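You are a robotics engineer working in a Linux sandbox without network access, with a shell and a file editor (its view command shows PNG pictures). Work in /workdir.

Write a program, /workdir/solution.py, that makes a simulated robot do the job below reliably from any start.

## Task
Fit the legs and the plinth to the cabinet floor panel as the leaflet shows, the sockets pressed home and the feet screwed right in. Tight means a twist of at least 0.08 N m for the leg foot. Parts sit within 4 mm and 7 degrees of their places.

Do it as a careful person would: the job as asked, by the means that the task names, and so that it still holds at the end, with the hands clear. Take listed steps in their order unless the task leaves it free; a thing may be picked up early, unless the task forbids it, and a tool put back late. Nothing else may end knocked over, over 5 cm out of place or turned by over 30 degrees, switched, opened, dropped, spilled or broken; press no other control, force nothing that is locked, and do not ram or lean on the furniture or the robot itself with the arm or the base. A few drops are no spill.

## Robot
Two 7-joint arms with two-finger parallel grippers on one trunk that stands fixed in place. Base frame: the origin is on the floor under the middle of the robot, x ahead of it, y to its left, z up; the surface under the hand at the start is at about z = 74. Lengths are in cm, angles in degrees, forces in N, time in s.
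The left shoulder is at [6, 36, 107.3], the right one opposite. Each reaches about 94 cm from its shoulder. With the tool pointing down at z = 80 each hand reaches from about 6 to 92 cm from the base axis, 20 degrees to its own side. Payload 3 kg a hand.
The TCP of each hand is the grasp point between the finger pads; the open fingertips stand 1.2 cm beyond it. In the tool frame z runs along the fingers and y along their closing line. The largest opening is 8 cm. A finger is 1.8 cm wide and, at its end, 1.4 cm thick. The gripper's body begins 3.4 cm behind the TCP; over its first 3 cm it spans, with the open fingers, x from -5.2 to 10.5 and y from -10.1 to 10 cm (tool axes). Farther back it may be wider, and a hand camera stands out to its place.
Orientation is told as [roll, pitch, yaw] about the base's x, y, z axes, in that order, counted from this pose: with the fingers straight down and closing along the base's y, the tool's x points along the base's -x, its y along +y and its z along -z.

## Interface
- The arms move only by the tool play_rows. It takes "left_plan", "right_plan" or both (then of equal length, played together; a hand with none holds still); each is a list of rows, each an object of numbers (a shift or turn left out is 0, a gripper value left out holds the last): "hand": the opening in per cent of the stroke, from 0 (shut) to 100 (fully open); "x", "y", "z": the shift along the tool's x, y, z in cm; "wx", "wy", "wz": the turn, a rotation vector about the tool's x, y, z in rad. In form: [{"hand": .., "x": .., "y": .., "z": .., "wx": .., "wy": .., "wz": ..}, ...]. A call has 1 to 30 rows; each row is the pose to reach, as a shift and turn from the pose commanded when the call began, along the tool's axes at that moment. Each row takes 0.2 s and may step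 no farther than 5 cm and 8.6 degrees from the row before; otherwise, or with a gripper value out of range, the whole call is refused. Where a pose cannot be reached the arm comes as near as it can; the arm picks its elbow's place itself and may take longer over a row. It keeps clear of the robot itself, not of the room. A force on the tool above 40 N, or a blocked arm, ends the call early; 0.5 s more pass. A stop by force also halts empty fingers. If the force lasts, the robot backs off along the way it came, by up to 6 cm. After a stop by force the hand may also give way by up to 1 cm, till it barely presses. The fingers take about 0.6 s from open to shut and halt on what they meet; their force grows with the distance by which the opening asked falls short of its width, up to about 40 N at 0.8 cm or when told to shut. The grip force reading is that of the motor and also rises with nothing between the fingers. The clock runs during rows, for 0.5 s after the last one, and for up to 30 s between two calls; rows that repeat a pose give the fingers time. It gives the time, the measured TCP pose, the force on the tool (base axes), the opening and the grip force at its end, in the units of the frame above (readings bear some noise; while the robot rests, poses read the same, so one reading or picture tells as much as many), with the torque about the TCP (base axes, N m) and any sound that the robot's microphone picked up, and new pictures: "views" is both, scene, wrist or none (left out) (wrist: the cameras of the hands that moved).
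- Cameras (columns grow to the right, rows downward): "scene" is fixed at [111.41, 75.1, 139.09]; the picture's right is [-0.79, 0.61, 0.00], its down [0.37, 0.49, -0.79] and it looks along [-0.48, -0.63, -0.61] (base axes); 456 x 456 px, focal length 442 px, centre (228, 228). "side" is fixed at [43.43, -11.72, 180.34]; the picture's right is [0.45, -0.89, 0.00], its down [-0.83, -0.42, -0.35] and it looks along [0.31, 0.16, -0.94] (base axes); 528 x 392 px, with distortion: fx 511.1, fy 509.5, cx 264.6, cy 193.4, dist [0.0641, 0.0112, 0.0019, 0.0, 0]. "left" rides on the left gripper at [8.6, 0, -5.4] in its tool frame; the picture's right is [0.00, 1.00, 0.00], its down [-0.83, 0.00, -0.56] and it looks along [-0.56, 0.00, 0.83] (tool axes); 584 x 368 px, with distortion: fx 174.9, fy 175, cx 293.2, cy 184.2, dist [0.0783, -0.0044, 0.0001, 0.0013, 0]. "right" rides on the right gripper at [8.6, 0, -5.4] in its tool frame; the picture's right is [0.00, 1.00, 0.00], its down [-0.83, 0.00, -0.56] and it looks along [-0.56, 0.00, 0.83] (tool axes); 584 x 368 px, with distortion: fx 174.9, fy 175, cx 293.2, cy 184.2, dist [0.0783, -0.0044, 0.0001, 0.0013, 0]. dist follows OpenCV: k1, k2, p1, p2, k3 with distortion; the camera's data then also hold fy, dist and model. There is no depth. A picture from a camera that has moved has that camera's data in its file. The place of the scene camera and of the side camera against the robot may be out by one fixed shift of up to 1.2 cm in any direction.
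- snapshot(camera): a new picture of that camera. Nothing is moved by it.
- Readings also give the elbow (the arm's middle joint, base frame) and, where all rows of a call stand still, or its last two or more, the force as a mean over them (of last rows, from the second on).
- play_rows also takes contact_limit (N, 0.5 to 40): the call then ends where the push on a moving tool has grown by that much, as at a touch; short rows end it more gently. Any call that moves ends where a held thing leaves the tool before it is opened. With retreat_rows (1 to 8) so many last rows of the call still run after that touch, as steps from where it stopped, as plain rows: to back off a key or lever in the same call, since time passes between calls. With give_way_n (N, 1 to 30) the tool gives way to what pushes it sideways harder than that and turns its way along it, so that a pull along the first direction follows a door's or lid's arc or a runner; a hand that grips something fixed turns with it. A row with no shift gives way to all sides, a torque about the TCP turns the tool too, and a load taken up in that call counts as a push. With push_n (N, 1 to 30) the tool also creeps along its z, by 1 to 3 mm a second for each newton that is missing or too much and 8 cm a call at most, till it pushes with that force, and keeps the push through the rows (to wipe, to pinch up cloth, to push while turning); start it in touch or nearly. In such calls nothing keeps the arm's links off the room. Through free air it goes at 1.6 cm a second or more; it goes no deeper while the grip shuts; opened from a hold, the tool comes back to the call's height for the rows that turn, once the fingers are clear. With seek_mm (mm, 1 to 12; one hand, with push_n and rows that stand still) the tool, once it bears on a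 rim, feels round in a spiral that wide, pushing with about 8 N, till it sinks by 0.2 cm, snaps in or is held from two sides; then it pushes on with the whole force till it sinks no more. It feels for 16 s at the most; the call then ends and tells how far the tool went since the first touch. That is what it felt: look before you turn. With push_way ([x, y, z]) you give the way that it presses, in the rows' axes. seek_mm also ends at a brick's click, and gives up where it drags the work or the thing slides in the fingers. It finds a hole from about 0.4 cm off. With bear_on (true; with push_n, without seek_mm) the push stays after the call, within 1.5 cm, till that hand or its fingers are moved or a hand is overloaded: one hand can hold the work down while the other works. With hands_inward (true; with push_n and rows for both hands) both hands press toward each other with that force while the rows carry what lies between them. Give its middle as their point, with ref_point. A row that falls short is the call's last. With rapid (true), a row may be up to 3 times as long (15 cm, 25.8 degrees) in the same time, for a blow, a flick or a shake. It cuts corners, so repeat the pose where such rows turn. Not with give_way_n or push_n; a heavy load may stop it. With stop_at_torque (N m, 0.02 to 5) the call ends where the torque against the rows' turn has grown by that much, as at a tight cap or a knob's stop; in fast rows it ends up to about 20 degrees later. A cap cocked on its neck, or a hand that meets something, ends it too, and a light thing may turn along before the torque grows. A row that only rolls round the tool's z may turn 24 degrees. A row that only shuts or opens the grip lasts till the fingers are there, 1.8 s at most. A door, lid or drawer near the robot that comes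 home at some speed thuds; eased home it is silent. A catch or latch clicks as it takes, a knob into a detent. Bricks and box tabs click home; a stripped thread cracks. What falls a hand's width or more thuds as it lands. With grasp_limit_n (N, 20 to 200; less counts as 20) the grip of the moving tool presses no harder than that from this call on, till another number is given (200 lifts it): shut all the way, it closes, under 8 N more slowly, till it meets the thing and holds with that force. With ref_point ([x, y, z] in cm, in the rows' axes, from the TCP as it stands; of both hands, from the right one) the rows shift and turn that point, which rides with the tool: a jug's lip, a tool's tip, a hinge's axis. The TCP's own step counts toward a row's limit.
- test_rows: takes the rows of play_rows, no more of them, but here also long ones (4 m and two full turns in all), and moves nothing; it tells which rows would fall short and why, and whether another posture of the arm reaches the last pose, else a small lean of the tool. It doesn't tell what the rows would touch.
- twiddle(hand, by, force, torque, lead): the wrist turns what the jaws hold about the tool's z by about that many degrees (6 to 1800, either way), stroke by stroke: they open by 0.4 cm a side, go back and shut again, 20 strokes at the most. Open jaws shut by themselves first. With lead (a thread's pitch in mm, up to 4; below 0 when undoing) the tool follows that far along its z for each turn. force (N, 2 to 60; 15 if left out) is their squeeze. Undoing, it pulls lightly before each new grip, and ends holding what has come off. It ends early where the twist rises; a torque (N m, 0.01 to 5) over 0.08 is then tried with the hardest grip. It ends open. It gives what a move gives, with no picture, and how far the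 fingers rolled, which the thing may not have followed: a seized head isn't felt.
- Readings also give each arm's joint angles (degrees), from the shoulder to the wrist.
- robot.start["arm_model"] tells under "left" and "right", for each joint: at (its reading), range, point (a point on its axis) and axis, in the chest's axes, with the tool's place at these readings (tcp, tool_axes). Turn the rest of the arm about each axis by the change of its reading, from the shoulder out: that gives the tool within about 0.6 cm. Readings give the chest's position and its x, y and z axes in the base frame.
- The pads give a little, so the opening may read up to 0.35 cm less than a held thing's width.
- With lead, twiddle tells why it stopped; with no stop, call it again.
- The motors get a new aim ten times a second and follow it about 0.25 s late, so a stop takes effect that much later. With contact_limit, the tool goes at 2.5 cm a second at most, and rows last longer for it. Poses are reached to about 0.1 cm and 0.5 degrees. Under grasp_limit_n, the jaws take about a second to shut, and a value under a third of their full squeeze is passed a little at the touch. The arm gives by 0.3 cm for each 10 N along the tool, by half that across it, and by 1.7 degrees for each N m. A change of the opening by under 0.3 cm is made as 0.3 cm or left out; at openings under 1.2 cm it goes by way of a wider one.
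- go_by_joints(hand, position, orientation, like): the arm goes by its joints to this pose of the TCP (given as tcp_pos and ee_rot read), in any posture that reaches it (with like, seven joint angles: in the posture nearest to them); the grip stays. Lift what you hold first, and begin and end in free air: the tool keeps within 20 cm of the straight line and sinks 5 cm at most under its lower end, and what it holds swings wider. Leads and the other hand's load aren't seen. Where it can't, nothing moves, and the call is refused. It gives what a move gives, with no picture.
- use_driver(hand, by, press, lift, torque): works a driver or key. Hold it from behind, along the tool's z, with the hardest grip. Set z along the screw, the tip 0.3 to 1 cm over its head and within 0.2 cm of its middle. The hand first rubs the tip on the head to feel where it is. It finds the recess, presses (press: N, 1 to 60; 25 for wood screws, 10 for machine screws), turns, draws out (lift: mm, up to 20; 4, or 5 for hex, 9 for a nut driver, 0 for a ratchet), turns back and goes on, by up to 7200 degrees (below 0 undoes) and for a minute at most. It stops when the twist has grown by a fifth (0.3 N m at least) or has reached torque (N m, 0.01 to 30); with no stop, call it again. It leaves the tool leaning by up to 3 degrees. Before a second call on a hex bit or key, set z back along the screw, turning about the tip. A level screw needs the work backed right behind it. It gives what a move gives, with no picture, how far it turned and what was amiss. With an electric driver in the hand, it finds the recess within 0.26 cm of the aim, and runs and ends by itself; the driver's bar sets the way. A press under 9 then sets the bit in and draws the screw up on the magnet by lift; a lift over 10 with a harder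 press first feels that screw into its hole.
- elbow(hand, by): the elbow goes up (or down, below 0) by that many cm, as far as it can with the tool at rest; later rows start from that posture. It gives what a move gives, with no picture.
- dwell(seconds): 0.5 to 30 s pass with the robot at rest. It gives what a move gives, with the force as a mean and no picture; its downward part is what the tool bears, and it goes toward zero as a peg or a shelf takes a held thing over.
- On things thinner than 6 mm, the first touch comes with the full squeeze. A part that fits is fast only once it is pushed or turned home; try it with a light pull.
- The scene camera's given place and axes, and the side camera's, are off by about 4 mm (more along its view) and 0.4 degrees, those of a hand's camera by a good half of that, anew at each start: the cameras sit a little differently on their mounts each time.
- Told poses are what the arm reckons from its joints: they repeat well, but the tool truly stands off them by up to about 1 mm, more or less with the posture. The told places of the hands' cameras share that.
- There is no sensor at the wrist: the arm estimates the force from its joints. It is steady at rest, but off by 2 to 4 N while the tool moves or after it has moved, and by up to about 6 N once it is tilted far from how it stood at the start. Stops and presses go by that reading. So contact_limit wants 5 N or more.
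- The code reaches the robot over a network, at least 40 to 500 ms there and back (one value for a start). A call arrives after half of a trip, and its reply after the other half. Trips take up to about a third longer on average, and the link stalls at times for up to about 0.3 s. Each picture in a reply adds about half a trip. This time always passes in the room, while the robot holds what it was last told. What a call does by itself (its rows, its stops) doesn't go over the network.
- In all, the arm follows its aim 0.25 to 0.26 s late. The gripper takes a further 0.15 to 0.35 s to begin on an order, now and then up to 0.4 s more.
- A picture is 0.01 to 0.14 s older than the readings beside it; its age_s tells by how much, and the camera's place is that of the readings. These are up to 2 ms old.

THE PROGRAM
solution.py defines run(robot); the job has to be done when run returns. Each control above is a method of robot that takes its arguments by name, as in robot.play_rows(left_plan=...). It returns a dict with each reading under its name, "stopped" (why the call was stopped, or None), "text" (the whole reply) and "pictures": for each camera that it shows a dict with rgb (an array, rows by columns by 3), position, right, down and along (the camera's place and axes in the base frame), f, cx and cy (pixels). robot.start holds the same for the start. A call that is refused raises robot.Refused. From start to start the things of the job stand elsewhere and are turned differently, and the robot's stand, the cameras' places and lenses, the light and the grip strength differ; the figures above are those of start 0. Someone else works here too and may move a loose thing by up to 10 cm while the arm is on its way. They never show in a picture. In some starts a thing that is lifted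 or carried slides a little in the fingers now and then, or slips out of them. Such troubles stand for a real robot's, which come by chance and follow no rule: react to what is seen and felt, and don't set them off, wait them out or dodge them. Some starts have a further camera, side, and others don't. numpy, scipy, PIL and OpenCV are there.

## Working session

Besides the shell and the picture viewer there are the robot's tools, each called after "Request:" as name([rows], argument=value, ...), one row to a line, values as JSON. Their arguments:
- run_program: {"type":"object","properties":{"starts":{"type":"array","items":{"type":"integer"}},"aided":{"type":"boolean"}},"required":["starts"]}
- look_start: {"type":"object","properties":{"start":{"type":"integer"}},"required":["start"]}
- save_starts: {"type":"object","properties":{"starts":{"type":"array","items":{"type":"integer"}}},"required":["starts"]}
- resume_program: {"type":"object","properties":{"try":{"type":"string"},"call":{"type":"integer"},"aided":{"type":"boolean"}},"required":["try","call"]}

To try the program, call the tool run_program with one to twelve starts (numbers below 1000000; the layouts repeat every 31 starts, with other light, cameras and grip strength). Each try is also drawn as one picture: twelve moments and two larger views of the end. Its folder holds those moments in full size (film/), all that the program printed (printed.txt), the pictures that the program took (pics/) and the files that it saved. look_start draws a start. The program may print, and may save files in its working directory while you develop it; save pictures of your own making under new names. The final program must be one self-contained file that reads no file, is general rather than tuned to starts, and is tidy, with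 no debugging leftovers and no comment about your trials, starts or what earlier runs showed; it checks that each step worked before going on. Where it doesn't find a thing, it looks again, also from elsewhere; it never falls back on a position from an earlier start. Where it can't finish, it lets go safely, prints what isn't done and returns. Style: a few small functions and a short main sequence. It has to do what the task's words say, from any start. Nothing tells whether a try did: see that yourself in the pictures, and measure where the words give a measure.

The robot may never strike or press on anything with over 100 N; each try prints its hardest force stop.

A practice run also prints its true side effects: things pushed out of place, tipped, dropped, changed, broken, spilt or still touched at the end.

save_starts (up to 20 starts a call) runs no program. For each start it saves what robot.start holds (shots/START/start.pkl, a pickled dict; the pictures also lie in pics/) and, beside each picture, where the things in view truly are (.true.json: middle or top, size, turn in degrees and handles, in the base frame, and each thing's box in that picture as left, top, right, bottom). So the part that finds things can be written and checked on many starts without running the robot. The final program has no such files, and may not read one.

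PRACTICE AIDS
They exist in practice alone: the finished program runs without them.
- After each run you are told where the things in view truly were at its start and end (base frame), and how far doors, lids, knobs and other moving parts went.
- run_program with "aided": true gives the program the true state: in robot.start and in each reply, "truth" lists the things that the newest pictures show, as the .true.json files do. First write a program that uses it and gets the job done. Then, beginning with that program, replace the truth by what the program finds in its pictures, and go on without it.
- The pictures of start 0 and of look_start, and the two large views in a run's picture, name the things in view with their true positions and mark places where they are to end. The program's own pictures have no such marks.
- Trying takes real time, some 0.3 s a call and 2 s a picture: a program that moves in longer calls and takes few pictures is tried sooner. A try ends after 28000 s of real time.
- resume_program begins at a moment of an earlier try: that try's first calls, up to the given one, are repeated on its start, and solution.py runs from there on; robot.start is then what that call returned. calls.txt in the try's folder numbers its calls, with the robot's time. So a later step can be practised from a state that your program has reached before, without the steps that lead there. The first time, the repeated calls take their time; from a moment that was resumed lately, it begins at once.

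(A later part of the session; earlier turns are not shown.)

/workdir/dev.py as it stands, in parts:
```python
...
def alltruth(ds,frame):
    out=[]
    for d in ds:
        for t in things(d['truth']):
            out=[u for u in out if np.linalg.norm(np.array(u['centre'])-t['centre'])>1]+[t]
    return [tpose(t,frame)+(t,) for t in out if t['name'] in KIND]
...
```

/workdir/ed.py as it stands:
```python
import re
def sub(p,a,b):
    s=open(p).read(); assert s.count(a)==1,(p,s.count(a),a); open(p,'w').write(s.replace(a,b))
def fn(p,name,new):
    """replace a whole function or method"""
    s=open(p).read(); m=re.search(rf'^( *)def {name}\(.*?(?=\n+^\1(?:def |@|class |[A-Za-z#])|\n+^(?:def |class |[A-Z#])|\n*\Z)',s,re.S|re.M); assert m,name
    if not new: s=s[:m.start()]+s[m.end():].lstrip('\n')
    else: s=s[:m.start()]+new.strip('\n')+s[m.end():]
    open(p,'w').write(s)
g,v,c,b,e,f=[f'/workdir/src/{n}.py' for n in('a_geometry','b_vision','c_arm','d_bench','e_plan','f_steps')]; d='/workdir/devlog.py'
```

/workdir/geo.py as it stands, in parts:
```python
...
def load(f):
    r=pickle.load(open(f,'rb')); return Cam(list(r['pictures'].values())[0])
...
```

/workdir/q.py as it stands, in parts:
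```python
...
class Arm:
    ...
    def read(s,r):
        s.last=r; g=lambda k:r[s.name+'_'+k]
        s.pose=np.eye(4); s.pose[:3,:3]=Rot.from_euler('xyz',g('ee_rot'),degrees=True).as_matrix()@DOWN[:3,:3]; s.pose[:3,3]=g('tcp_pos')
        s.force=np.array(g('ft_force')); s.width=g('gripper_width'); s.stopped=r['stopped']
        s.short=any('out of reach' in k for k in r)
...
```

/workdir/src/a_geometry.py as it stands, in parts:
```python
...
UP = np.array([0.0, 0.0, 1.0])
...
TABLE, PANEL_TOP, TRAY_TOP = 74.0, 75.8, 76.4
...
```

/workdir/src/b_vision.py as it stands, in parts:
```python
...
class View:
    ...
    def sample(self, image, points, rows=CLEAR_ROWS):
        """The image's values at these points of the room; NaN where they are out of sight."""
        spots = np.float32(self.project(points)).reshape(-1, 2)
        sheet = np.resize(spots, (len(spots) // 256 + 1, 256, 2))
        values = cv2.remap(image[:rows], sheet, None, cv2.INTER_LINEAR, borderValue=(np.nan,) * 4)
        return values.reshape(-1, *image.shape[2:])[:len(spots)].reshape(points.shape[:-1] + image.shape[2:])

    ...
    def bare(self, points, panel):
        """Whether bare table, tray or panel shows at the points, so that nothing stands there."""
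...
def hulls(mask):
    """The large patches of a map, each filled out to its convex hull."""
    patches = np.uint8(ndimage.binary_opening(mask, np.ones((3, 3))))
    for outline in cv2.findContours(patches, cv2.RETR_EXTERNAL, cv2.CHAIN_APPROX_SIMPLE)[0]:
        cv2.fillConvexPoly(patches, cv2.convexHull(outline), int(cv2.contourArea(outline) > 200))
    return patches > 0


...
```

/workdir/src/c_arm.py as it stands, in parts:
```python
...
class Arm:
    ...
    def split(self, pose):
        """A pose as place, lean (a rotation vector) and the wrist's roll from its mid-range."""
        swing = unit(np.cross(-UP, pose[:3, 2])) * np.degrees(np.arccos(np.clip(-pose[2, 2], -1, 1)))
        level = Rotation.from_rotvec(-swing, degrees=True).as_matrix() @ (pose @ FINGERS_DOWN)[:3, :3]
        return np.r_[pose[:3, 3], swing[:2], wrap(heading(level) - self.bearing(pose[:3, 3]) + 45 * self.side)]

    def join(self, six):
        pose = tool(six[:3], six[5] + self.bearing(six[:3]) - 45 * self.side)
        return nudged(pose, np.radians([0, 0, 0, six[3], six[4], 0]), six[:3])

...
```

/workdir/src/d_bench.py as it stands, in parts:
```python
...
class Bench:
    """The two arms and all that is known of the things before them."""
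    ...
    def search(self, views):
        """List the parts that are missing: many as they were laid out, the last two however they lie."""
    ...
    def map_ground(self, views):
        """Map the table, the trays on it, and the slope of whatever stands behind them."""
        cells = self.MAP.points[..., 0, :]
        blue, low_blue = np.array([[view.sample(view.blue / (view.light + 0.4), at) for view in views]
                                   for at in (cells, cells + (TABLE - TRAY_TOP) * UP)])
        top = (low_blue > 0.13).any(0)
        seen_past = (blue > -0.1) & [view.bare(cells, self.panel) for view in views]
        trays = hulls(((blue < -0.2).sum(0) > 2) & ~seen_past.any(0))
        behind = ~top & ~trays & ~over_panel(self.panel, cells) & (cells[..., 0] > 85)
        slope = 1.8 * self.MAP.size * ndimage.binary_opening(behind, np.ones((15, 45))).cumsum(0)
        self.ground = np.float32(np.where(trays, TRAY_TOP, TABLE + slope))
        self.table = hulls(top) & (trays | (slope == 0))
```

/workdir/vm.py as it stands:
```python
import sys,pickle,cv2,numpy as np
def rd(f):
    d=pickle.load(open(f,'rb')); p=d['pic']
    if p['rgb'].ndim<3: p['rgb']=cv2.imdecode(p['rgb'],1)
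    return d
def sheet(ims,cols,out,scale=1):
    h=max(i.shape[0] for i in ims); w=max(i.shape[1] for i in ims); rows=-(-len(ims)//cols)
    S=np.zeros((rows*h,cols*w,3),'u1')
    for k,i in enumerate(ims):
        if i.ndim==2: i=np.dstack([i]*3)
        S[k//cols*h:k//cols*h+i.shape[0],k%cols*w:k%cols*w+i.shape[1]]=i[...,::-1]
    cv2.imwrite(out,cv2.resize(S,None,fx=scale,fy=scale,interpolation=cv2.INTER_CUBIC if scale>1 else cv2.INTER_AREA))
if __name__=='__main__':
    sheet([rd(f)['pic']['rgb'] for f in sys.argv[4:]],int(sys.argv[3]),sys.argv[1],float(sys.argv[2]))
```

```bash
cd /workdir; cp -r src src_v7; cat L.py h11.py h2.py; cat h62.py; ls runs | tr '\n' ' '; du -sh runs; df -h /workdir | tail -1
```

```text
"""load pictures logged by devlog"""
from dev import *
exec(src('a','b','c','d','e','f'))
def load(run,nums=None):
    fs=sorted(glob.glob(f'/workdir/runs/{run}/v*_*.pkl')); last={}
    out=[]
    for f in fs:
        n=int(f.split('/')[-1][1:4]); d=pickle.load(open(f,'rb')); last[d['hand']]=(d['mount'],d['white'])
        if nums is None or n in nums:
            d=rd(f); d['n']=n; out.append(d)
    cams={}
    for h,(m,w) in last.items(): cams[h]=Camera(); cams[h].mount=m; cams[h].white=w
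    for d in out: d['view']=View(d['pic'],cams[d['hand']])
    return out
def known(d,without_load=True):
    return [(k,p if leg is None else d['panel']@p) for k,p,leg,isload in d['parts'] if not isload]
def fingers(d): return [('finger', d['pose'] @ frame(yaw=yaw) @ frame((0, d['width'] / 2, 0))) for yaw in (0, 180)]
def true_near(d,kind,at):
    T=[tpose(t,frame)[1:]+(t,) for t in things(d['truth']) if KIND.get(t['name'])==kind]
    return min(T,key=lambda x:norm(x[0][:3,3]-at))
"""rebuild the bench at a logged view"""
from L import *
class Fake:
    def __init__(s,st): s.start=st
def bench_at(run,n,layout,survey=range(1,18)):
    B=Bench(Fake(pickle.load(open(f'shots/{layout}/start.pkl','rb')))); d=load(run,[n])[0]
    ds=load(run,survey); B.panel=ds[-1]['panel']; B.map_ground([x['view'] for x in ds]); B.panel=d['panel']
    for k,p,leg,l in d['parts']:
        q=Part(k,p); q.leg=leg; B.parts.append(q)
    return B,d
if __name__=='__main__':
  ims=[]
  for run,n,lay in (('024_start12',80,12),('024_start10',93,10)):
    B,d=bench_at(run,n,lay); H=B.heights(.3)
    ims.append(cv2.resize(np.clip((H-73)*25,0,255).astype('u1'),None,fx=2,fy=2,interpolation=0))
    print(run,B.panel[:3,3],[(p.leg) for p in B.parts if p.kind=='foot'])
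    for leg in range(4):
        if B.fitted('foot',leg): continue
        for arm in B.arms:
            at=seat_rater(B,arm,'foot',leg); G=[(g,at(g)[0]) for g,c in grasps('foot')]
            print(' leg',leg,arm.name,'seat ok',sum(c<np.inf for g,c in G),end=' ')
            for p in B.parts:
                if p.kind=='foot' and p.leg is None:
                    r=rater(B,arm,'foot',HOVER,p); print('pick ok',sum(r(p.pose@g)<np.inf for g,c in G),'both',sum(r(p.pose@g)+c<np.inf for g,c in G),end=' ')
            print()
  sheet(ims,2,'o.png',1)
"""standard detection harness"""
from L import *
import multiprocessing as mp,re
def job(run):
    ds=load(run,range(1,30)); 
    e=int(re.search(r' search v(\d+)',open(f'runs/{run}/log.txt').read()).group(1)); panel=ds[e]['panel']; ds=ds[:e]; views=[d['view'] for d in ds]
    B=Bench.__new__(Bench); B.panel=panel; B.map_ground(views); t0=time.time(); F=find_parts(views,panel,B.floor(),LAID_OUT,[]); dt=time.time()-t0
    out=[];T=[x for x in alltruth(ds,frame) if x[0]!='panel']; worst=0;wy=0
    for k,P,t in T:
        c=[(norm(place(p,np.array(MID[k],float))-t['centre']),p) for kk,p in F if kk==k]
        e,p=min(c,key=lambda x:x[0]) if c else (99,None)
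        if e>.45: out.append(f"{k}{np.array(t['centre'])}t{t['tilt']} e{e:.1f}")
        else:
            worst=max(worst,e)
            if k in('socket','clip','plinth'): wy=max(wy,abs(wrap(heading(p)-heading(P),180 if k=='socket' else 360)))
            if abs(lean(p)-t['tilt'])>4: out.append(f"{k} lean {lean(p):.0f}/{t['tilt']}")
    return f'{run} v{len(ds)} {len(F)}/{len(T)} worst {worst:.2f} yaw {wy:.1f} {dt:.0f}s '+' '.join(out)
if __name__=='__main__':
    runs=sys.argv[1:] or list({int(r.split('start')[1])%31:r[5:] for r in sorted(glob.glob('runs/0[23]*_*')) if len(glob.glob(r+'/v*'))>30 and glob.glob(r+'/v017_look_from*') and glob.glob(r+'/v001_look_from*')}.values())
    with mp.Pool(2) as p:
        for r in p.imap(job,runs): print(r,flush=True)
from h11 import *
class A: pass
ims=[]
for run,n in (('034_start378',91),('032_start379',68),('031_start374',72)):
    d=load(run,[n])[0]; v=d['view']; arm=A(); arm.pose,arm.held,arm.load=d['pose'],d['held'],Part('clip',None); arm.fingers=lambda:fingers(d); B=A(); B.things=lambda:known(d)
    p=arm.pose@arm.held; jaws=frame(arm.pose[:3,3],heading(arm.pose@frame(yaw=90))-90); O=known(d)+fingers(d)
    p1,q1=fit(lambda at,r:[edges(v,'clip',at,r,O,rows=330)],p,(.1,.03,.03,.1,.7,.2),jaws,(.3,.2,.1,.1),fewest=12)
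    q=check_load(B,arm,v); p2=arm.pose@arm.held; print(q1,(p1-p)[:3,3],q,(p2-p)[:3,3])
    for P in (p1,p2):
        E=edges(v,'clip',P,.1,O,rows=330); im=overlay(v,[],place(p,np.array([.8,0,.7])),half=62,z=3,gain=.45); x0=(v.project(place(p,np.array([.8,0,.7])))-62).astype(int)
        for a,o,px,s in zip(v.project(E[0]),*E[2:]): cv2.circle(im,tuple(((a-x0)*3).round().astype(int)),1,(0,255,0) if s>.5 and abs(o)<.04+.6*px else (255,0,0),-1)
        ims.append(im[50:330])
sheet([ims[i] for i in (0,2,4,1,3,5)],3,'o.png',1)
003_start0 004_start0 005_start0 006_start0 007_start0 008_start0 009_start0 010_start0 011_start1 011_start11 011_start15 011_start25 011_start4 011_start6 012_start0 012_start17 012_start25 012_start4 012_start6 012_start8 013_start0 014_start0 014_start8 015_start8 016_start0 016_start8 017_start0 018_start0 018_start8 019_start8 020_start8 021_start10 021_start12 021_start13 021_start14 021_start16 021_start17 021_start19 021_start2 021_start3 021_start5 021_start7 021_start9 022_start1012 022_start1013 022_start1014 022_start1015 022_start1016 022_start1018 022_start1019 022_start1020 022_start1021 022_start1022 023_start1023 023_start1024 023_start1025 023_start1026 023_start1027 023_start1028 023_start1030 024_start10 024_start12 024_start13 024_start16 024_start19 024_start3 025_start0 026_start1 026_start11 026_start15 026_start4 026_start6 026_start8 027_start311 027_start314 027_start316 027_start321 027_start322 027_start325 028_start328 028_start330 028_start331 028_start332 028_start333 028_start334 029_start335 029_start336 029_start337 029_start338 029_start339 029_start340 030_start17 030_start2 030_start337 030_start340 030_start5 030_start9 031_start374 031_start377 031_start381 031_start386 031_start389 031_start395 032_start372 032_start375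 032_start378 032_start379 032_start383 032_start392 033_start0 034_start372 034_start375 034_start378 034_start379 034_start383 034_start392 5.4G	runs
/dev/vda        252G  6.9G   75G   9% /
```

```bash
cd /workdir; cat h50.py h52.py h59.py h60.py; cat lg.sh lt.sh lr.sh xf.py
```

```text
"""collect recovery surveys: run, view numbers, known parts, truly missing parts"""
from L import *
import re,os
cases=[]
for run in sorted(os.listdir('runs')):
    if run<'024' or not os.path.exists(f'runs/{run}/log.txt'): continue
    tags={int(f.split('/')[-1][1:4]):f.split('/')[-1][5:-4] for f in glob.glob(f'runs/{run}/v*_*.pkl')}
    ends=[int(m) for m in re.findall(r' search v(\d+) ',open(f'runs/{run}/log.txt').read())][1:]
    seen=[]; prev=17
    for e in ends:
        ns=[]; n=e
        while n>prev and tags.get(n)=='look_from': ns.insert(0,n); n-=1
        prev=e
        if len(ns)<8: continue
        ds=[pickle.load(open(glob.glob(f'runs/{run}/v{n:03d}_*.pkl')[0],'rb')) for n in ns]
        T=alltruth(ds[2:],frame); d=ds[-1]
        K=[(k,p) for k,p in known(dict(ds[0],panel=d['panel'])) if any(t[0]==k and norm(middle(k,p)-t[2]['centre'])<.7 for t in T)]
        M=[(t[0],t[2]['centre'],t[2]['yaw'],t[2]['tilt']) for t in T if t[0]!='panel' and not any(k==t[0] and norm(middle(k,p)-t[2]['centre'])<.7 for k,p in K)]
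        key=sorted((m[0],round(m[1][0]),round(m[1][1])) for m in M)
        if M and key not in seen:
            seen.append(key); cases.append(dict(run=run,ns=ns,known=K,missing=M,panel=d['panel']))
pickle.dump(cases,open('cases.pkl','wb'))
for i,c in enumerate(cases): print(i,c['run'],c['ns'][0],len(c['ns']),len(c['known']),[(m[0],m[1],m[3]) for m in c['missing']])
"""detection on recovery cases: h52.py [case numbers]"""
from L import *
from multiprocessing import Pool
C=pickle.load(open('cases.pkl','rb'))
def show(F,M):
    out=[]
    for k,p in F:
        c=middle(k,p); m=min(M,key=lambda m:norm(c-m[1])); e=norm(c-m[1]); t=np.degrees(np.arccos(np.clip(p[2,2],-1,1)))
        ok=e<.6 and m[0]==k and (abs(t-m[3])<12 or k in('clip','tube') and abs(180-t-m[3])<12)
        out.append(('ok' if ok else 'BAD '+k+str(c.round(0)))+f' e{e:.1f} z{c[2]-m[1][2]:.1f} t{t:.0f}')
    return '; '.join(out) or 'NONE'
def one(i):
    c=C[i]; ds=load(c['run'],c['ns']); V=[d['view'] for d in ds]; t=time.time()
    far=[d['view'] for d in ds if d['pose'][2,3]>97]
    B=Bench.__new__(Bench); B.panel=c['panel']; B.map_ground(far)
    a=find_parts(far,c['panel'],B.floor(),LAID_OUT+FALLEN,c['known'],.3)
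    b=find_parts(V,c['panel'],B.floor(),LAID_OUT+FALLEN,c['known'],.4) if len(V)>len(far) else None
    m=c['missing'][-1]; b=b and [(k,any_way_round(V,k,p,c['known'])) for k,p in b]; pickle.dump((b or a,B.ground,B.table),open(f'found/{i}.pkl','wb'))
    return f"{i} {m[0]} t{m[3]} {len(far)}/{len(V)}: {show(a,c['missing'])} | {'' if b is None else show(b,c['missing'])} {time.time()-t:.0f}s"
if __name__=='__main__':
    I=list(map(int,sys.argv[1:])) or [i for i in range(len(C)) if i not in(3,13,22,25,46)]
    R=[]
    with Pool(2) as p:
        for r in p.imap(one,I,1): R.append(r); print(r,file=sys.stderr,flush=True)
    good=[r for r in R if 'BAD' not in r and 'NONE' not in r]
    print(len(good),'good of',len(R)); print('\n'.join(r for r in R if r not in good or sys.argv[1:]))
"""planning on the found poses of the fallen cases"""
from h11 import *
import multiprocessing as mp,os
C=pickle.load(open('cases.pkl','rb'))
def bench_of(i):
    c=C[i]; F,ground,table=pickle.load(open(f'found/{i}.pkl','rb')); lay=int(c['run'].split('start')[1])%31
    B=Bench(Fake(pickle.load(open(f'shots/{lay}/start.pkl','rb')))); B.panel,B.ground,B.table=c['panel'],ground,table
    d=pickle.load(open(glob.glob(f"runs/{c['run']}/v{c['ns'][0]:03d}_*")[0],'rb'))
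    for k,p,leg,l in d['parts']:
        if any(k==k2 and norm((p if leg is None else c['panel']@p)-p2)<.01 for k2,p2 in c['known']): B.parts.append(Part(k,p,leg))
    B.add(F); return B,B.parts[-1]
def job(i):
    B,P=bench_of(i); k=P.kind; t=time.time(); B.loose=lambda kind:[P]
    if not B.vacant(k): return f'{i} full'
    m=next_move(B,k); out=f"{i} {k} t{np.degrees(np.arccos(P.pose[2,2].clip(-1,1))):.0f} {middle(k,P.pose).round(0)} "
    if m.cost<np.inf: return out+f'direct {m.cost:.1f} lean {lean(P.pose@m.grasp):.0f}'
    r=turning_move(B,k)
    if not r: return out+'NO PINCH'
    a,_,g,w,p=r
    return out+f'turn {a.name} lean {lean(P.pose@g):.0f} w{w[1]} to {p[:3,3].round(0)} over {np.degrees(np.arccos(p[2,2].clip(-1,1))):.0f} lean {lean(p@g):.0f} {time.time()-t:.0f}s'
if __name__=='__main__':
    with mp.Pool(2) as p:
        for r in p.imap(job,list(map(int,sys.argv[1:])) or [i for i in range(47) if os.path.exists(f'found/{i}.pkl')]): print(r,flush=True)
from h59 import *
from collections import Counter
for i in map(int,sys.argv[1:]):
    B,P=bench_of(i); H=B.heights(.3,P); R=[]
    for arm in B.arms:
        for g,cst,w in pinches(P):
            pose=P.pose@g; pts=hand_points(w+ROOM); q=place(pose,pts); cl=q[:,2]-H[B.MAP.cells(q)]; j=cl.argmin()
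            sl=min(arm.slack(pose),arm.slack(raised(pose,HOVER))); roll=arm.split(pose)[5]
            R.append((min(cl[j]-.05,0)+min(sl-.1,0)+min(161-abs(roll),0)/10,arm.name,cl[j],pts[j],sl,roll,lean(pose),w,cst,H[B.MAP.cells(q)][j]))
    R.sort(key=lambda r:-r[0]); print(i,P.kind,len(R),sum(r[0]==0 for r in R))
    for r in R[:3]: print(f'   {r[1]} clear {r[2]:.1f} at {r[3]} vs {r[9]:.1f} slack {r[4]:.1f} roll {r[5]:.0f} lean {r[6]:.0f} w{r[7]} cost {r[8]:.1f}')
#!/bin/bash
# short log: lg.sh run [regex]
grep -E "${2:-drop|UPSET|search|next_move|turning|put_back|check_load|CRASH|inspect}" runs/$1/log.txt | python3 -c "
import sys,re
for l in sys.stdin:
    l=l.rstrip()
    if ' search ' in l: l=re.sub(r' (tube|foot|clip|plinth)\[[^]]*\](L\d+)?','',l) if '$3'=='' else l
    l=re.sub(r' +',' ',l).replace('[ ','[').replace(' ]',']'); l=re.sub(r' <-.*','',l)
    print(l[:170])"
#!/bin/bash
# lt.sh run from to : log between two call numbers
awk -v a=$2 -v b=$3 '{n=substr($2,2)+0} n>=a&&n<=b' runs/$1/log.txt | grep -vE "${4:-travel|sits|refind_panel|follow_panel.*q(0\.[89]|1)| go \{.contact}" | sed -E "s/ +/ /g; s/\[ /[/g; s/the commanded pos.*//; s/\(left hand\)|\(right hand\)//; s/'push_n': /p/; s/'stop_at_torque': //; s/^[0-9]+s //; s/ <-.*//" | cut -c1-${5:-135}
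#!/bin/bash
# lr.sh run kind: recovery log
grep -E "drop|UPSET|turning|CRASH|next_move $2|search|above 40|F over" runs/$1/log.txt | python3 -c "
import sys,re
last=[]
for l in sys.stdin:
    l=l.rstrip(); l=re.sub(r' +',' ',l).replace('[ ','[').replace(' ]',']'); l=re.sub(r' <-.*','',l); l=re.sub(r'^\d+s ','',l)
    if ' search ' in l: l=re.sub(r' (?!$2)(tube|foot|clip|plinth|socket)\[[^]]*\](L\d+)?','',l)
    l=l.replace('np.float64','').replace('did not get there: stopped in','').replace('was found that a hand can bring to its place turning_move','')
    k=re.sub(r'#\d+|v\d+|\.\d','',l)
    if k not in last[-3:]: print(l[:150])
    last.append(k)"


# ---- dev: let one clip and one foot go during the carry
_rng=None; _todo={}; _line_up=line_up
_skip.add('plinth'); FINISHERS.pop('foot')
def line_up(bench,arm,leg):
    global _rng
    if not _rng:
        _rng=np.random.default_rng(int(abs(bench.panel[0,3])*1000)); _todo.update(clip=int(_rng.integers(1,3)),foot=int(_rng.integers(1,5)))
    kind=arm.load.kind; _todo[kind]=_todo.get(kind,0)-1
    if _todo[kind]==0:
        turn=seat_rater(bench,arm,kind,leg)(inv(arm.held))[1]
        goal=arm.leant(raised(bench.panel@seat(kind,leg,0)@frame(yaw=turn)@inv(arm.held),17))
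        st={'n':0}
        def play(poses,width=None,**o):
            rows=arm.rows(poses,0); st['n']+=1
            if st['n']==1:
                k=int(_rng.integers(len(poses)//4,max(len(poses)-2,len(poses)//4+1))); _log('drop',kind,k,len(poses),poses[k][:3,3])
                for r in rows[arm.name+'_plan'][k:k+4]: r['hand']=min((arm.width+1)/.08,100)
            arm.note(arm.robot.play_rows(**rows)); return True
        arm.play=play; bench.travel(arm,goal); del arm.play; arm.grip(0)
    return _line_up(bench,arm,leg)
_run2=run
def run(robot):
    import io
    with contextlib.redirect_stdout(io.StringIO()) as o: _run2(robot)
    print(o.getvalue().strip().split('\n')[-1])
```

```bash
cd /workdir; python3 - <<'E'
import pickle,glob,json
d=pickle.load(open(glob.glob('runs/034_start379/v010*')[0],'rb'))
t=d['truth']; t=t['things'] if isinstance(t,dict) else t
for x in t:
    if 'leg' not in x['name'][:3] and 'clip' not in x['name']: print({k:v for k,v in x.items() if k!='box'})
E
cat dev.py | head -60
```

```text
{'name': 'cabinet floor panel', 'centre': [72.0, 8.6, 74.9], 'size': [26.4, 29.2, 1.8], 'yaw': -91.0, 'tilt': 0, 'foot_top_z': [74.0, 75.8]}
{'name': 'plinth', 'centre': [75.8, 47.6, 83.6], 'size': [26.4, 2.5, 14.5], 'yaw': -6.0, 'tilt': 0, 'foot_top_z': [76.4, 90.9]}
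"""offline helpers"""
import glob,pickle,sys,time
from vm import rd,sheet
import numpy as np
np.set_printoptions(precision=2,suppress=True,linewidth=190)
def src(*names):
    return '\n\n'.join(open(f).read() for n in names for f in sorted(glob.glob(f'/workdir/src/{n}_*.py')))
KIND={'leg socket':'socket','leg tube':'tube','plinth clip':'clip','leg foot':'foot','plinth':'plinth','cabinet floor panel':'panel'}
MID={'socket':(0,0,.75),'tube':(0,0,5.8),'clip':(.86,0,.7),'foot':(0,0,1.75),'plinth':(-.45,0,7.25),'panel':(0,0,-.9)}
def things(T): return (T['things'] if isinstance(T,dict) else T) or []
def tpose(t,frame):
    k=KIND[t['name']]; return k,frame(t['centre'],t['yaw']+90)@frame(-np.array(MID[k]))
def alltruth(ds,frame):
    out=[]
    for d in ds:
        for t in things(d['truth']):
            out=[u for u in out if np.linalg.norm(np.array(u['centre'])-t['centre'])>1]+[t]
    return [tpose(t,frame)+(t,) for t in out if t['name'] in KIND]
import cv2
def overlay(view,E,centre,half=70,z=3,gain=.6):
    u=view.project(np.array(centre,float)); x0,y0=(u-half).astype(int)
    im=(np.clip(view.rgb*gain,0,1)**.7*255).astype('u1')
    im=cv2.warpAffine(im,np.array([[z,0,-x0*z],[0,z,-y0*z]],float),(2*half*z,2*half*z),flags=cv2.INTER_CUBIC)
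    for p,n,o,px,st in E:
        for a,b,s in zip(view.project(p),view.project(p+n*o[:,None]),st):
            cv2.circle(im,tuple(((a-[x0,y0])*z).round().astype(int)),1,(255,0,0),-1)
            if s>.5: cv2.circle(im,tuple(((b-[x0,y0])*z).round().astype(int)),1,(0,255,0),-1)
    return im
```

```bash
cd /workdir; cat > h63.py <<'E'
"""cache the tray evidence for all layouts and recovery cases"""
from L import *
import multiprocessing as mp,re
C=pickle.load(open('cases.pkl','rb'))
def ev(views,panel):
    cells=Bench.MAP.points[...,0,:]
    blue,low=np.array([[v.sample(v.blue/(v.light+.4),at) for v in views] for at in (cells,cells+(TABLE-TRAY_TOP)*UP)])
    return dict(blue=np.float16(blue),low=np.float16(low),bare=np.array([v.bare(cells,panel) for v in views]),panel=panel)
def job(x):
    if isinstance(x,str):
        e=int(re.search(r' search v(\d+)',open(f'runs/{x}/log.txt').read()).group(1)); ds=load(x,range(1,e+2)); panel=ds[e]['panel']; ds=ds[:e]; name=x
    else:
        c=C[x]; ds=[d for d in load(c['run'],c['ns']) if d['pose'][2,3]>97]; panel=c['panel']; name=f"case{x}_{c['run']}"
    r=ev([d['view'] for d in ds],panel); r['name']=name; r['truth']=[(k,t['centre'],t['tilt']) for k,P,t in alltruth(ds,frame)]
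    return r
runs=list({int(r.split('start')[1])%31:r[5:] for r in sorted(glob.glob('runs/0[23]*_*')) if len(glob.glob(r+'/v*'))>30 and glob.glob(r+'/v017_look_from*') and glob.glob(r+'/v001_look_from*')}.values())
with mp.Pool(2) as p: R=p.map(job,runs+[0,5,10,15,20,30,35,40,44])
pickle.dump(R,open('trays.pkl','wb')); print(len(R))
E
OMP_NUM_THREADS=1 python3 h63.py; cat > h64.py <<'E'
from L import *
R=pickle.load(open('trays.pkl','rb'))
def rects(mask):
    patches=np.uint8(ndimage.binary_opening(mask,np.ones((3,3)))); out=0*patches
    for o in cv2.findContours(patches,cv2.RETR_EXTERNAL,cv2.CHAIN_APPROX_SIMPLE)[0]:
        if cv2.contourArea(o)>200: cv2.fillConvexPoly(out,np.int32(cv2.boxPoints(cv2.minAreaRect(o)).round()),1)
    return out>0
def show(r,fs):
    blue=r['blue']; n=(blue<-.2).sum(0); past=((blue>-.1)&r['bare']).any(0)
    im=np.zeros(n.shape+(3,),'u1'); im[(n>0)&~past]=(70,40,0); im[(n>1)&~past]=(120,70,0); im[(n>2)&~past]=(190,120,0); im[past]=(30,30,60)
    for f,col in zip(fs,((0,255,0),(255,0,255),(0,255,255))):
        m=f(n,past); im[m&~ndimage.binary_erosion(m)]=col
    for k,c,t in r['truth']:
        i,j=Bench.MAP.cells(np.array([c])); cv2.circle(im,(int(j[0]),int(i[0])),2,(255,255,255),-1)
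    im=im[30:][::-1,::-1].copy(); cv2.putText(im,r['name'],(3,12),0,.4,(255,255,255)); return im
if __name__=='__main__':
    a,b=map(int,sys.argv[1:3])
    sheet([show(r,[lambda n,p:hulls((n>2)&~p),lambda n,p:rects((n>2)&~p)]) for r in R[a:b]],3,'o.png',1)
E
python3 h64.py 0 18
```

```text
40
```

View /workdir/o.png

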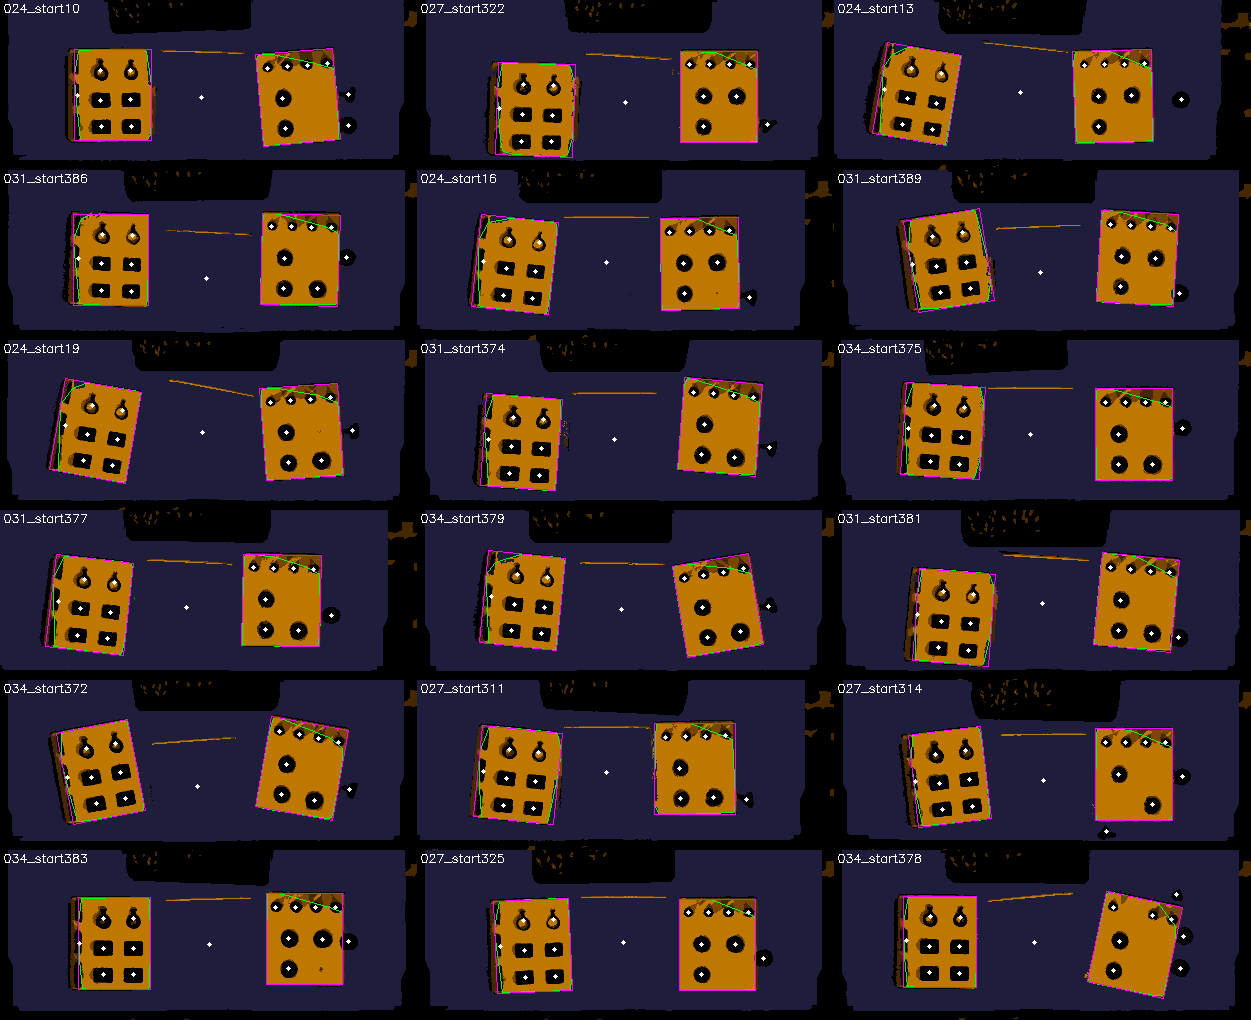

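```bash
cd /workdir; python3 h64.py 18 40
```

```text
(no output)
```

View /workdir/o.png

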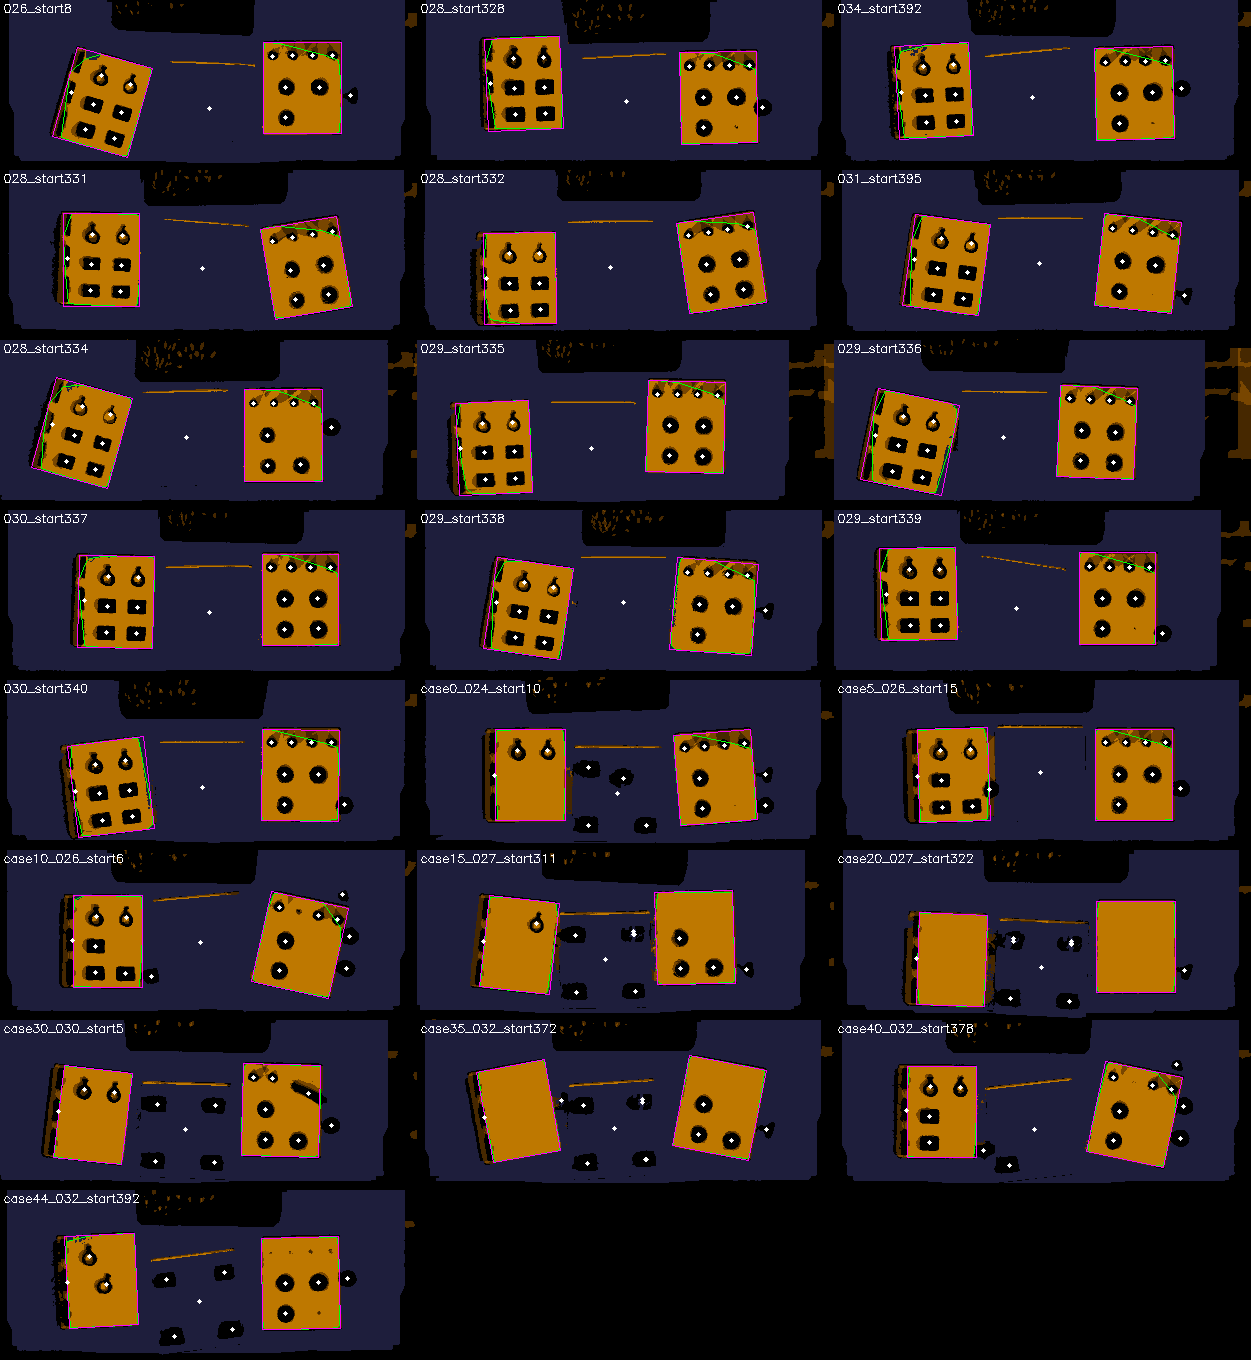

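```bash
cd /workdir; python3 - <<'E'
from ed import *
fn(v,'hulls','''
def rectangle_round(outline):
    return np.int32(cv2.boxPoints(cv2.minAreaRect(outline)).round())


def patches(mask, shape_round):
    """The large patches of a map, each filled out to a convex shape."""
    found = np.uint8(ndimage.binary_opening(mask, np.ones((3, 3))))
    filled = 0 * found
    for outline in cv2.findContours(found, cv2.RETR_EXTERNAL, cv2.CHAIN_APPROX_SIMPLE)[0]:
        if cv2.contourArea(outline) > 200:
            cv2.fillConvexPoly(filled, shape_round(outline), 1)
    return filled > 0
''')
sub(b,"hulls(((blue < -0.2).sum(0) > 2) & ~seen_past.any(0))","patches(((blue < -0.2).sum(0) > 2) & ~seen_past.any(0), rectangle_round)")
sub(b,"hulls(top)","patches(top, cv2.convexHull)")
E
./lr.sh 034_start378 clip | head -40; echo; ./lr.sh 034_start372 foot | tail -32
```

```text
#45 search v17 missing 0 clip[81.6 32.1 77.1] clip[81.7 41.1 77.1]
#284 next_move clip [80.78 32.08 76.4] -> leg 1 left tilt 8 cost 0.8
#304 next_move clip [80.89 41.11 76.4] -> leg 0 left tilt 8 cost 3.1
#313 drop clip 4 8 [79.39 32.49 93.17]
#317 UPSET a clip has slipped out of the jaws line_up
#363 search v88 missing 0 clip[78.4 29.3 77.1]
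#363 next_move clip [77.53 29.26 76.4] -> leg 0 left tilt 0 cost 0.5
#390 UPSET a clip does not sit in its place put_on
#420 search v106 missing 0
#432 drop foot 8 11 [72.68 11.24 95.69]
#436 UPSET a foot has slipped out of the jaws line_up
#540 UPSET a foot did not go into its place put_on

#45 search v17 missing 0 foot[76.4 -16.1 76.1] foot[65.7 -24.3 76.1] foot[67.6 -14.4 76.1] foot[69. -35. 75.9]L55
#314 drop clip 6 9 [78.12 27.92 93.71]
#318 UPSET a clip has slipped out of the jaws line_up
#363 turning_move left pick lean 10 grip (0.5, (6.0)) to [70.36 37.8 76.78] over 10 lean 0
#379 UPSET a clip lay badly and had to be turned over fit_parts
#442 next_move foot [67.58 -14.45 74.38] -> leg 0 left tilt 0 cost 1.0
#458 next_move foot [76.44 -16.07 74.38] -> leg 1 right tilt 14 cost 1.0
#468 drop foot 5 8 [76.67 -5.05 95.57]
#472 UPSET a foot has slipped out of the jaws line_up
#513 search v129 missing 0 foot[65.7 -24.3 76.1] foot[69. -35. 75.9]L55 foot[88.8 -8.9 75.8]L54
#513 next_move foot [65.75 -24.27 74.38] -> leg 1 right tilt 14 cost 1.0
#530 next_move foot [69.38 -33.6 74.88] -> leg 2 right tilt 28 cost 4.4
#549 turning_move none
#549 UPSET no foot was found that a hand can bring to its place turn_over
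#579 search v149 missing 0 foot[88.8 -8.9 75.8]L54
#579 UPSET no foot was found that a hand can bring to its place turn_over
#610 search v161 missing 0 foot[88.8 -8.9 75.8]L54
#610 UPSET no foot was found that a hand can bring to its place turn_over
#641 search v173 missing 0 foot[88.8 -8.9 75.8]L54
#641 UPSET no foot was found that a hand can bring to its place turn_over
#672 search v185 missing 0 foot[88.8 -8.9 75.8]L54
#672 UPSET no foot was found that a hand can bring to its place turn_over
#703 search v197 missing 0 foot[88.8 -8.9 75.8]L54
#703 UPSET no foot was found that a hand can bring to its place turn_over
#734 search v209 missing 0 foot[88.8 -8.9 75.8]L54
#734 UPSET no foot was found that a hand can bring to its place turn_over
#765 search v221 missing 0 foot[88.8 -8.9 75.8]L54
#765 UPSET no foot was found that a hand can bring to its place turn_over
```

```bash
cd /workdir; ./lt.sh 034_start378 363 420 "travel|refind_panel" 170; OMP_NUM_THREADS=1 python3 h50.py | tail -12
```

```text
#363 search v88 missing 0 foot[74.6 -15.8 76.1] foot[65.7 -13.9 76.1] foot[75.9 -35.1 75.8] plinth[74.5 48.2 83.7] foot[66.4 -33.9 75.8] clip[78.4 29.3 77.1]
#363 next_move clip [77.53 29.26 76.4 ] -> leg 0 left tilt 0 cost 0.5
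#365 sight v89 moved 0.02 err[-0.12 -0.03 0. ] yaw-0.7 lean0.0/0
#367 sight v90 moved 0.03 err[-0.14 -0. 0. ] yaw-0.0 lean0.0/0
#370 grip {} [78.31, 29.35, 77.87] F [-0.3, 1.4, 2.5] w 5.76 
#373 check_load v91 clip q0.61 w5.76 err[0.14 -0.87 -0.56] yaw0.1 lean0.3/0
#373 follow_panel v91 q0.87 err[-0.1 -0.02 0. ] yaw0.3 lean0.0/0
#376 go {'contact_limit': 8} [75.81, 20.57, 89.25] F [0.6, 1.5, 2.0] w 5.76 row 6 : dF; 
#377 go {'contact_limit': 8} [75.83, 20.62, 89.26] F [0.4, 2.0, 0.8] w 5.76 row 3 : dF; 
#377 sink h11.44 off[0.06 0.01]
#378 press {p8, 'seek_mm': 6} [76.35, 20.49, 89.33] F [-1.9, 3.8, 8.3] w 5.76 {'the left tool went since the first touch': [0.53, -0.08, 0.07]}
#378 feel_way h11.51
#380 go {'contact_limit': 8} [76.36, 20.42, 89.27] F [0.3, 2.2, -0.5] w 5.76 row 3 : dF; 
#380 sink h11.45 off[0.59 -0.19]
#381 press {p10, 'give_way_n': 3} [76.44, 20.44, 89.21] F [-0.7, 2.1, 9.3] w 5.76 
#384 grip {} [76.37, 20.42, 89.13] F [0.2, 2.1, -0.7] w 7.16 
#386 follow_panel v92 q0.93 err[-0.12 -0.02 0. ] yaw0.2 lean0.0/0
#386 sits v92 clip 0 q0.36 err[-4.96 -6.17 3.4 ] yaw-15.8 lean0.0/43
#390 follow_panel v94 q0.93 err[-0.09 -0.01 0. ] yaw0.2 lean0.0/0
#390 sits v94 clip 0 q0.39 err[-4.94 -6.16 3.4 ] yaw-15.8 lean0.0/43
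#390 inspect False clip 0 
#390 UPSET a clip does not sit in its place put_on
#401 follow_panel v98 q0.94 err[-0.1 0. 0. ] yaw0.2 lean0.0/0
#420 sits v106 tube 1 q0.89 err[-0.09 0.06 0. ] yaw0.2 lean0.0/0
#420 sits v106 socket 3 q0.84 err[-0.09 0. 0.05] yaw0.2 lean0.0/0
#420 sits v106 socket 2 q0.90 err[-0.09 0. 0.05] yaw0.2 lean0.0/0
#420 sits v106 tube 2 q0.74 err[-0.09 0. 0. ] yaw-0.8 lean0.0/0
#420 sits v106 tube 0 q0.88 err[-0.09 0.06 0. ] yaw0.2 lean0.0/0
#420 sits v106 clip 1 q0.58 err[-0.03 -0.04 0. ] yaw-0.8 lean0.0/0
#420 sits v106 socket 0 q1.00 err[-0.09 0.06 0.05] yaw0.2 lean0.0/0
#420 sits v106 tube 3 q0.81 err[-0.09 0. 0. ] yaw0.2 lean0.0/0
#420 sits v106 socket 1 q0.99 err[-0.09 0.06 0.05] yaw0.2 lean0.0/0
#420 sits v106 clip 0 q0.35 err[-4.94 -6.15 3.4 ] yaw-15.8 lean0.0/43
#420 askew False
#420 askew False
#420 search v106 missing 0 foot[74.6 -15.8 76.1] foot[65.7 -13.9 76.1] foot[75.9 -35.1 75.8] plinth[74.5 48.2 83.7] foot[66.4 -33.9 75.8]
#420 next_move foot [65.74 -13.92 74.38] -> leg 0 left tilt 0 cost 0.0
50 034_start375 100 16 14 [('foot', [74.1, -6.5, 76.9], 147)]
51 034_start375 126 16 14 [('foot', [64.9, -41.4, 75.8], 55)]
52 034_start378 73 16 14 [('clip', [78.5, 29.3, 77.1], 0)]
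53 034_start378 93 14 14 [('clip', [80.8, 25.8, 75.7], 43)]
54 034_start378 110 16 13 [('clip', [80.8, 25.8, 75.7], 43), ('foot', [74.0, 14.6, 77.6], 54)]
55 034_start378 140 16 13 [('clip', [80.8, 25.8, 75.7], 43), ('foot', [74.6, 14.5, 77.6], 55)]
56 034_start379 42 16 14 [('socket', [73.5, 40.5, 78.2], 0)]
57 034_start379 65 16 14 [('tube', [65.9, 26.1, 75.6], 90)]
58 034_start379 178 16 14 [('tube', [60.2, 15.0, 81.6], 0)]
59 034_start383 69 16 14 [('clip', [77.9, 8.6, 76.5], 0)]
60 034_start392 73 16 14 [('clip', [81.0, 39.4, 77.1], 0)]
61 034_start392 108 12 14 [('foot', [-14.6, -28.3, 1.7], 180)]
```

```bash
cd /workdir; python3 - <<'E'
import pickle
C=pickle.load(open('cases.pkl','rb'))
for i in range(45,51): print(i,C[i]['run'],[(m[0],m[1],m[3]) for m in C[i]['missing']])
E
OMP_NUM_THREADS=1 python3 h52.py 47 48 49 50 51 52 53 56 57 59 60 2>/dev/null; OMP_NUM_THREADS=1 python3 h59.py 47 48 49 50 51 52 53 56 57 59 60
```

```text
45 032_start392 [('clip', [67.8, 10.0, 76.5], 0)]
46 032_start392 [('clip', [67.9, 10.2, 77.9], 0), ('clip', [67.6, 10.1, 76.5], 0)]
47 034_start372 [('clip', [77.3, 27.0, 74.7], 0)]
48 034_start372 [('foot', [88.7, -8.9, 75.8], 54)]
49 034_start375 [('clip', [78.9, 27.4, 77.1], 0)]
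50 034_start375 [('foot', [74.1, -6.5, 76.9], 147)]
9 good of 11
47 clip t0 12/16: ok e0.4 z0.0 t4 | ok e0.1 z0.0 t0 45s
48 foot t54 12/16: ok e0.0 z-0.0 t54 | ok e0.1 z0.0 t54 18s
49 clip t0 12/16: ok e0.1 z-0.0 t0 | ok e0.1 z0.0 t0 16s
50 foot t147 12/16: ok e0.1 z-0.1 t146 | ok e0.0 z0.0 t146 11s
51 foot t55 12/16: ok e0.1 z0.1 t55 | ok e0.1 z0.1 t55 8s
52 clip t0 12/16: ok e0.1 z0.0 t0 | ok e0.1 z0.1 t0 15s
53 clip t43 14/14: NONE |  9s
56 socket t0 12/16: ok e0.1 z0.1 t0 | ok e0.1 z0.1 t0 31s
57 tube t90 12/16: ok e0.4 z0.4 t88 | ok e0.5 z0.5 t84 29s
59 clip t0 12/16: BAD clip[78.  9. 76.] e0.5 z-0.5 t31 | ok e0.1 z-0.1 t8 44s
60 clip t0 12/16: ok e0.2 z-0.0 t0 | ok e0.1 z-0.0 t0 15s
47 clip t0 [77. 27. 75.] turn left lean 10 w6.0 to [70. 38. 77.] over 10 lean 0 0s
48 foot t54 [89. -9. 76.] NO PINCH
49 clip t0 [79. 27. 77.] direct 1.6 lean 0
50 foot t146 [74. -7. 77.] turn right lean 20 w5.5 to [ 66. -42.  76.] over 76 lean 50 4s
51 foot t55 [ 65. -41.  76.] direct 3.8 lean 27
52 clip t0 [78. 29. 77.] direct 0.5 lean 0
53 full
56 socket t0 [73. 41. 78.] direct 1.1 lean 12
57 tube t84 [66. 26. 76.] NO PINCH
59 clip t0 [78.  9. 77.] turn left lean 0 w6.0 to [65.  8. 76.] over 0 lean 0 1s
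60 clip t0 [81. 40. 77.] direct 1.9 lean 0
```

```bash
cd /workdir; python3 - <<'E'
import re,glob
# heights while seating clips
for f in sorted(glob.glob('runs/0[23]*/log.txt')):
    L=open(f).read().split('\n'); i=0; out=[]
    for i,l in enumerate(L):
        if 'check_load' in l and ' clip ' in l:
            s=[]
            for m in L[i+1:i+30]:
                if 'check_load' in m or 'next_move' in m: break
                x=re.search(r'(sink|feel_way) h([\d.]+)',m)
                if x: s.append(x.group(1)[0]+x.group(2))
                if 'give_way_n' in m: s.append('P')
                x=re.search(r'inspect (\w+)',m)
                if x: s.append(x.group(1))
            if len(s)!=3 or s[-1]!='True': out.append(' '.join(s)+' '+re.search(r'err\[.*?\]',l+' err[]').group(0))
    if out: print(f[5:-8],out)
E
```

```text
021_start12 ['s11.97 f11.95 s11.63 err[ 0.06  0.57 -0.04]', 's11.09 s11.08 err[0.01 0.59 0.  ]', 's10.50 s7.91 clip err[ 0.06  0.65 -0.13]', 's10.80 s10.73 err[ 0.    0.25 -0.16]', 's11.21 f10.98 s10.90 err[-0.04  0.21 -0.03]', 's10.93 s10.93 err[-0.03  0.21 -0.12]']
021_start14 ['s10.54 s7.88 clip err[0.02 0.11 0.12]', 's10.49 s7.92 clip err[-0.02  0.13 -0.08]']
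021_start5 ['s10.53 s7.91 clip err[0.01 0.2  0.11]', 's10.41 s7.93 clip err[ 0.01  0.08 -0.02]']
021_start7 ['s10.49 s8.92 clip err[-0.    0.51 -0.1 ]', 's10.51 s7.92 clip err[ 0.02  0.11 -0.07]']
021_start9 ['s10.50 s7.89 clip err[-0.02  0.28 -0.03]', 's10.50 s7.85 clip err[-0.02 -0.05 -0.05]']
024_start19 ['s12.02 f11.99 err[ 0.1   0.62 -0.03]', 's12.01 f11.99 err[ 0.11  0.55 -0.05]', 's11.98 f11.95 err[0.06 0.46 0.04]']
027_start316 ['s11.71 f11.77 err[ 0.11 -0.52 -0.37]', 's11.69 f11.80 err[ 0.11 -0.57 -0.27]', 's11.58 f6.85 s7.89 True err[ 0.15 -0.38 -0.22]', 's11.36 s11.36 P True err[ 0.11  0.1  -0.  ]']
027_start321 ['s11.60 f10.77 s10.70 P True err[ 0.1   0.18 -0.02]']
027_start325 ['s11.57 f10.85 s10.76 P True err[0.01 0.22 0.09]']
028_start334 ['s11.77 f10.90 s9.02 P True err[-0.03  0.09 -0.01]']
029_start335 ['s11.61 f9.65 s9.61 P True err[-0.02  0.2  -0.11]']
029_start338 ['s11.07 s10.70 P True err[ 0.   -0.05  0.03]', 's11.53 f10.94 s7.85 True err[0.05 0.02 0.1 ]']
032_start379 ['s11.68 f11.73 err[ 0.03 -0.49 -0.32]']
034_start378 ['s11.44 f11.51 s11.45 P False err[ 0.14 -0.87 -0.56]']
034_start383 ['s10.45 s9.05 P True err[ 0.01 -0.3   0.08]']
```

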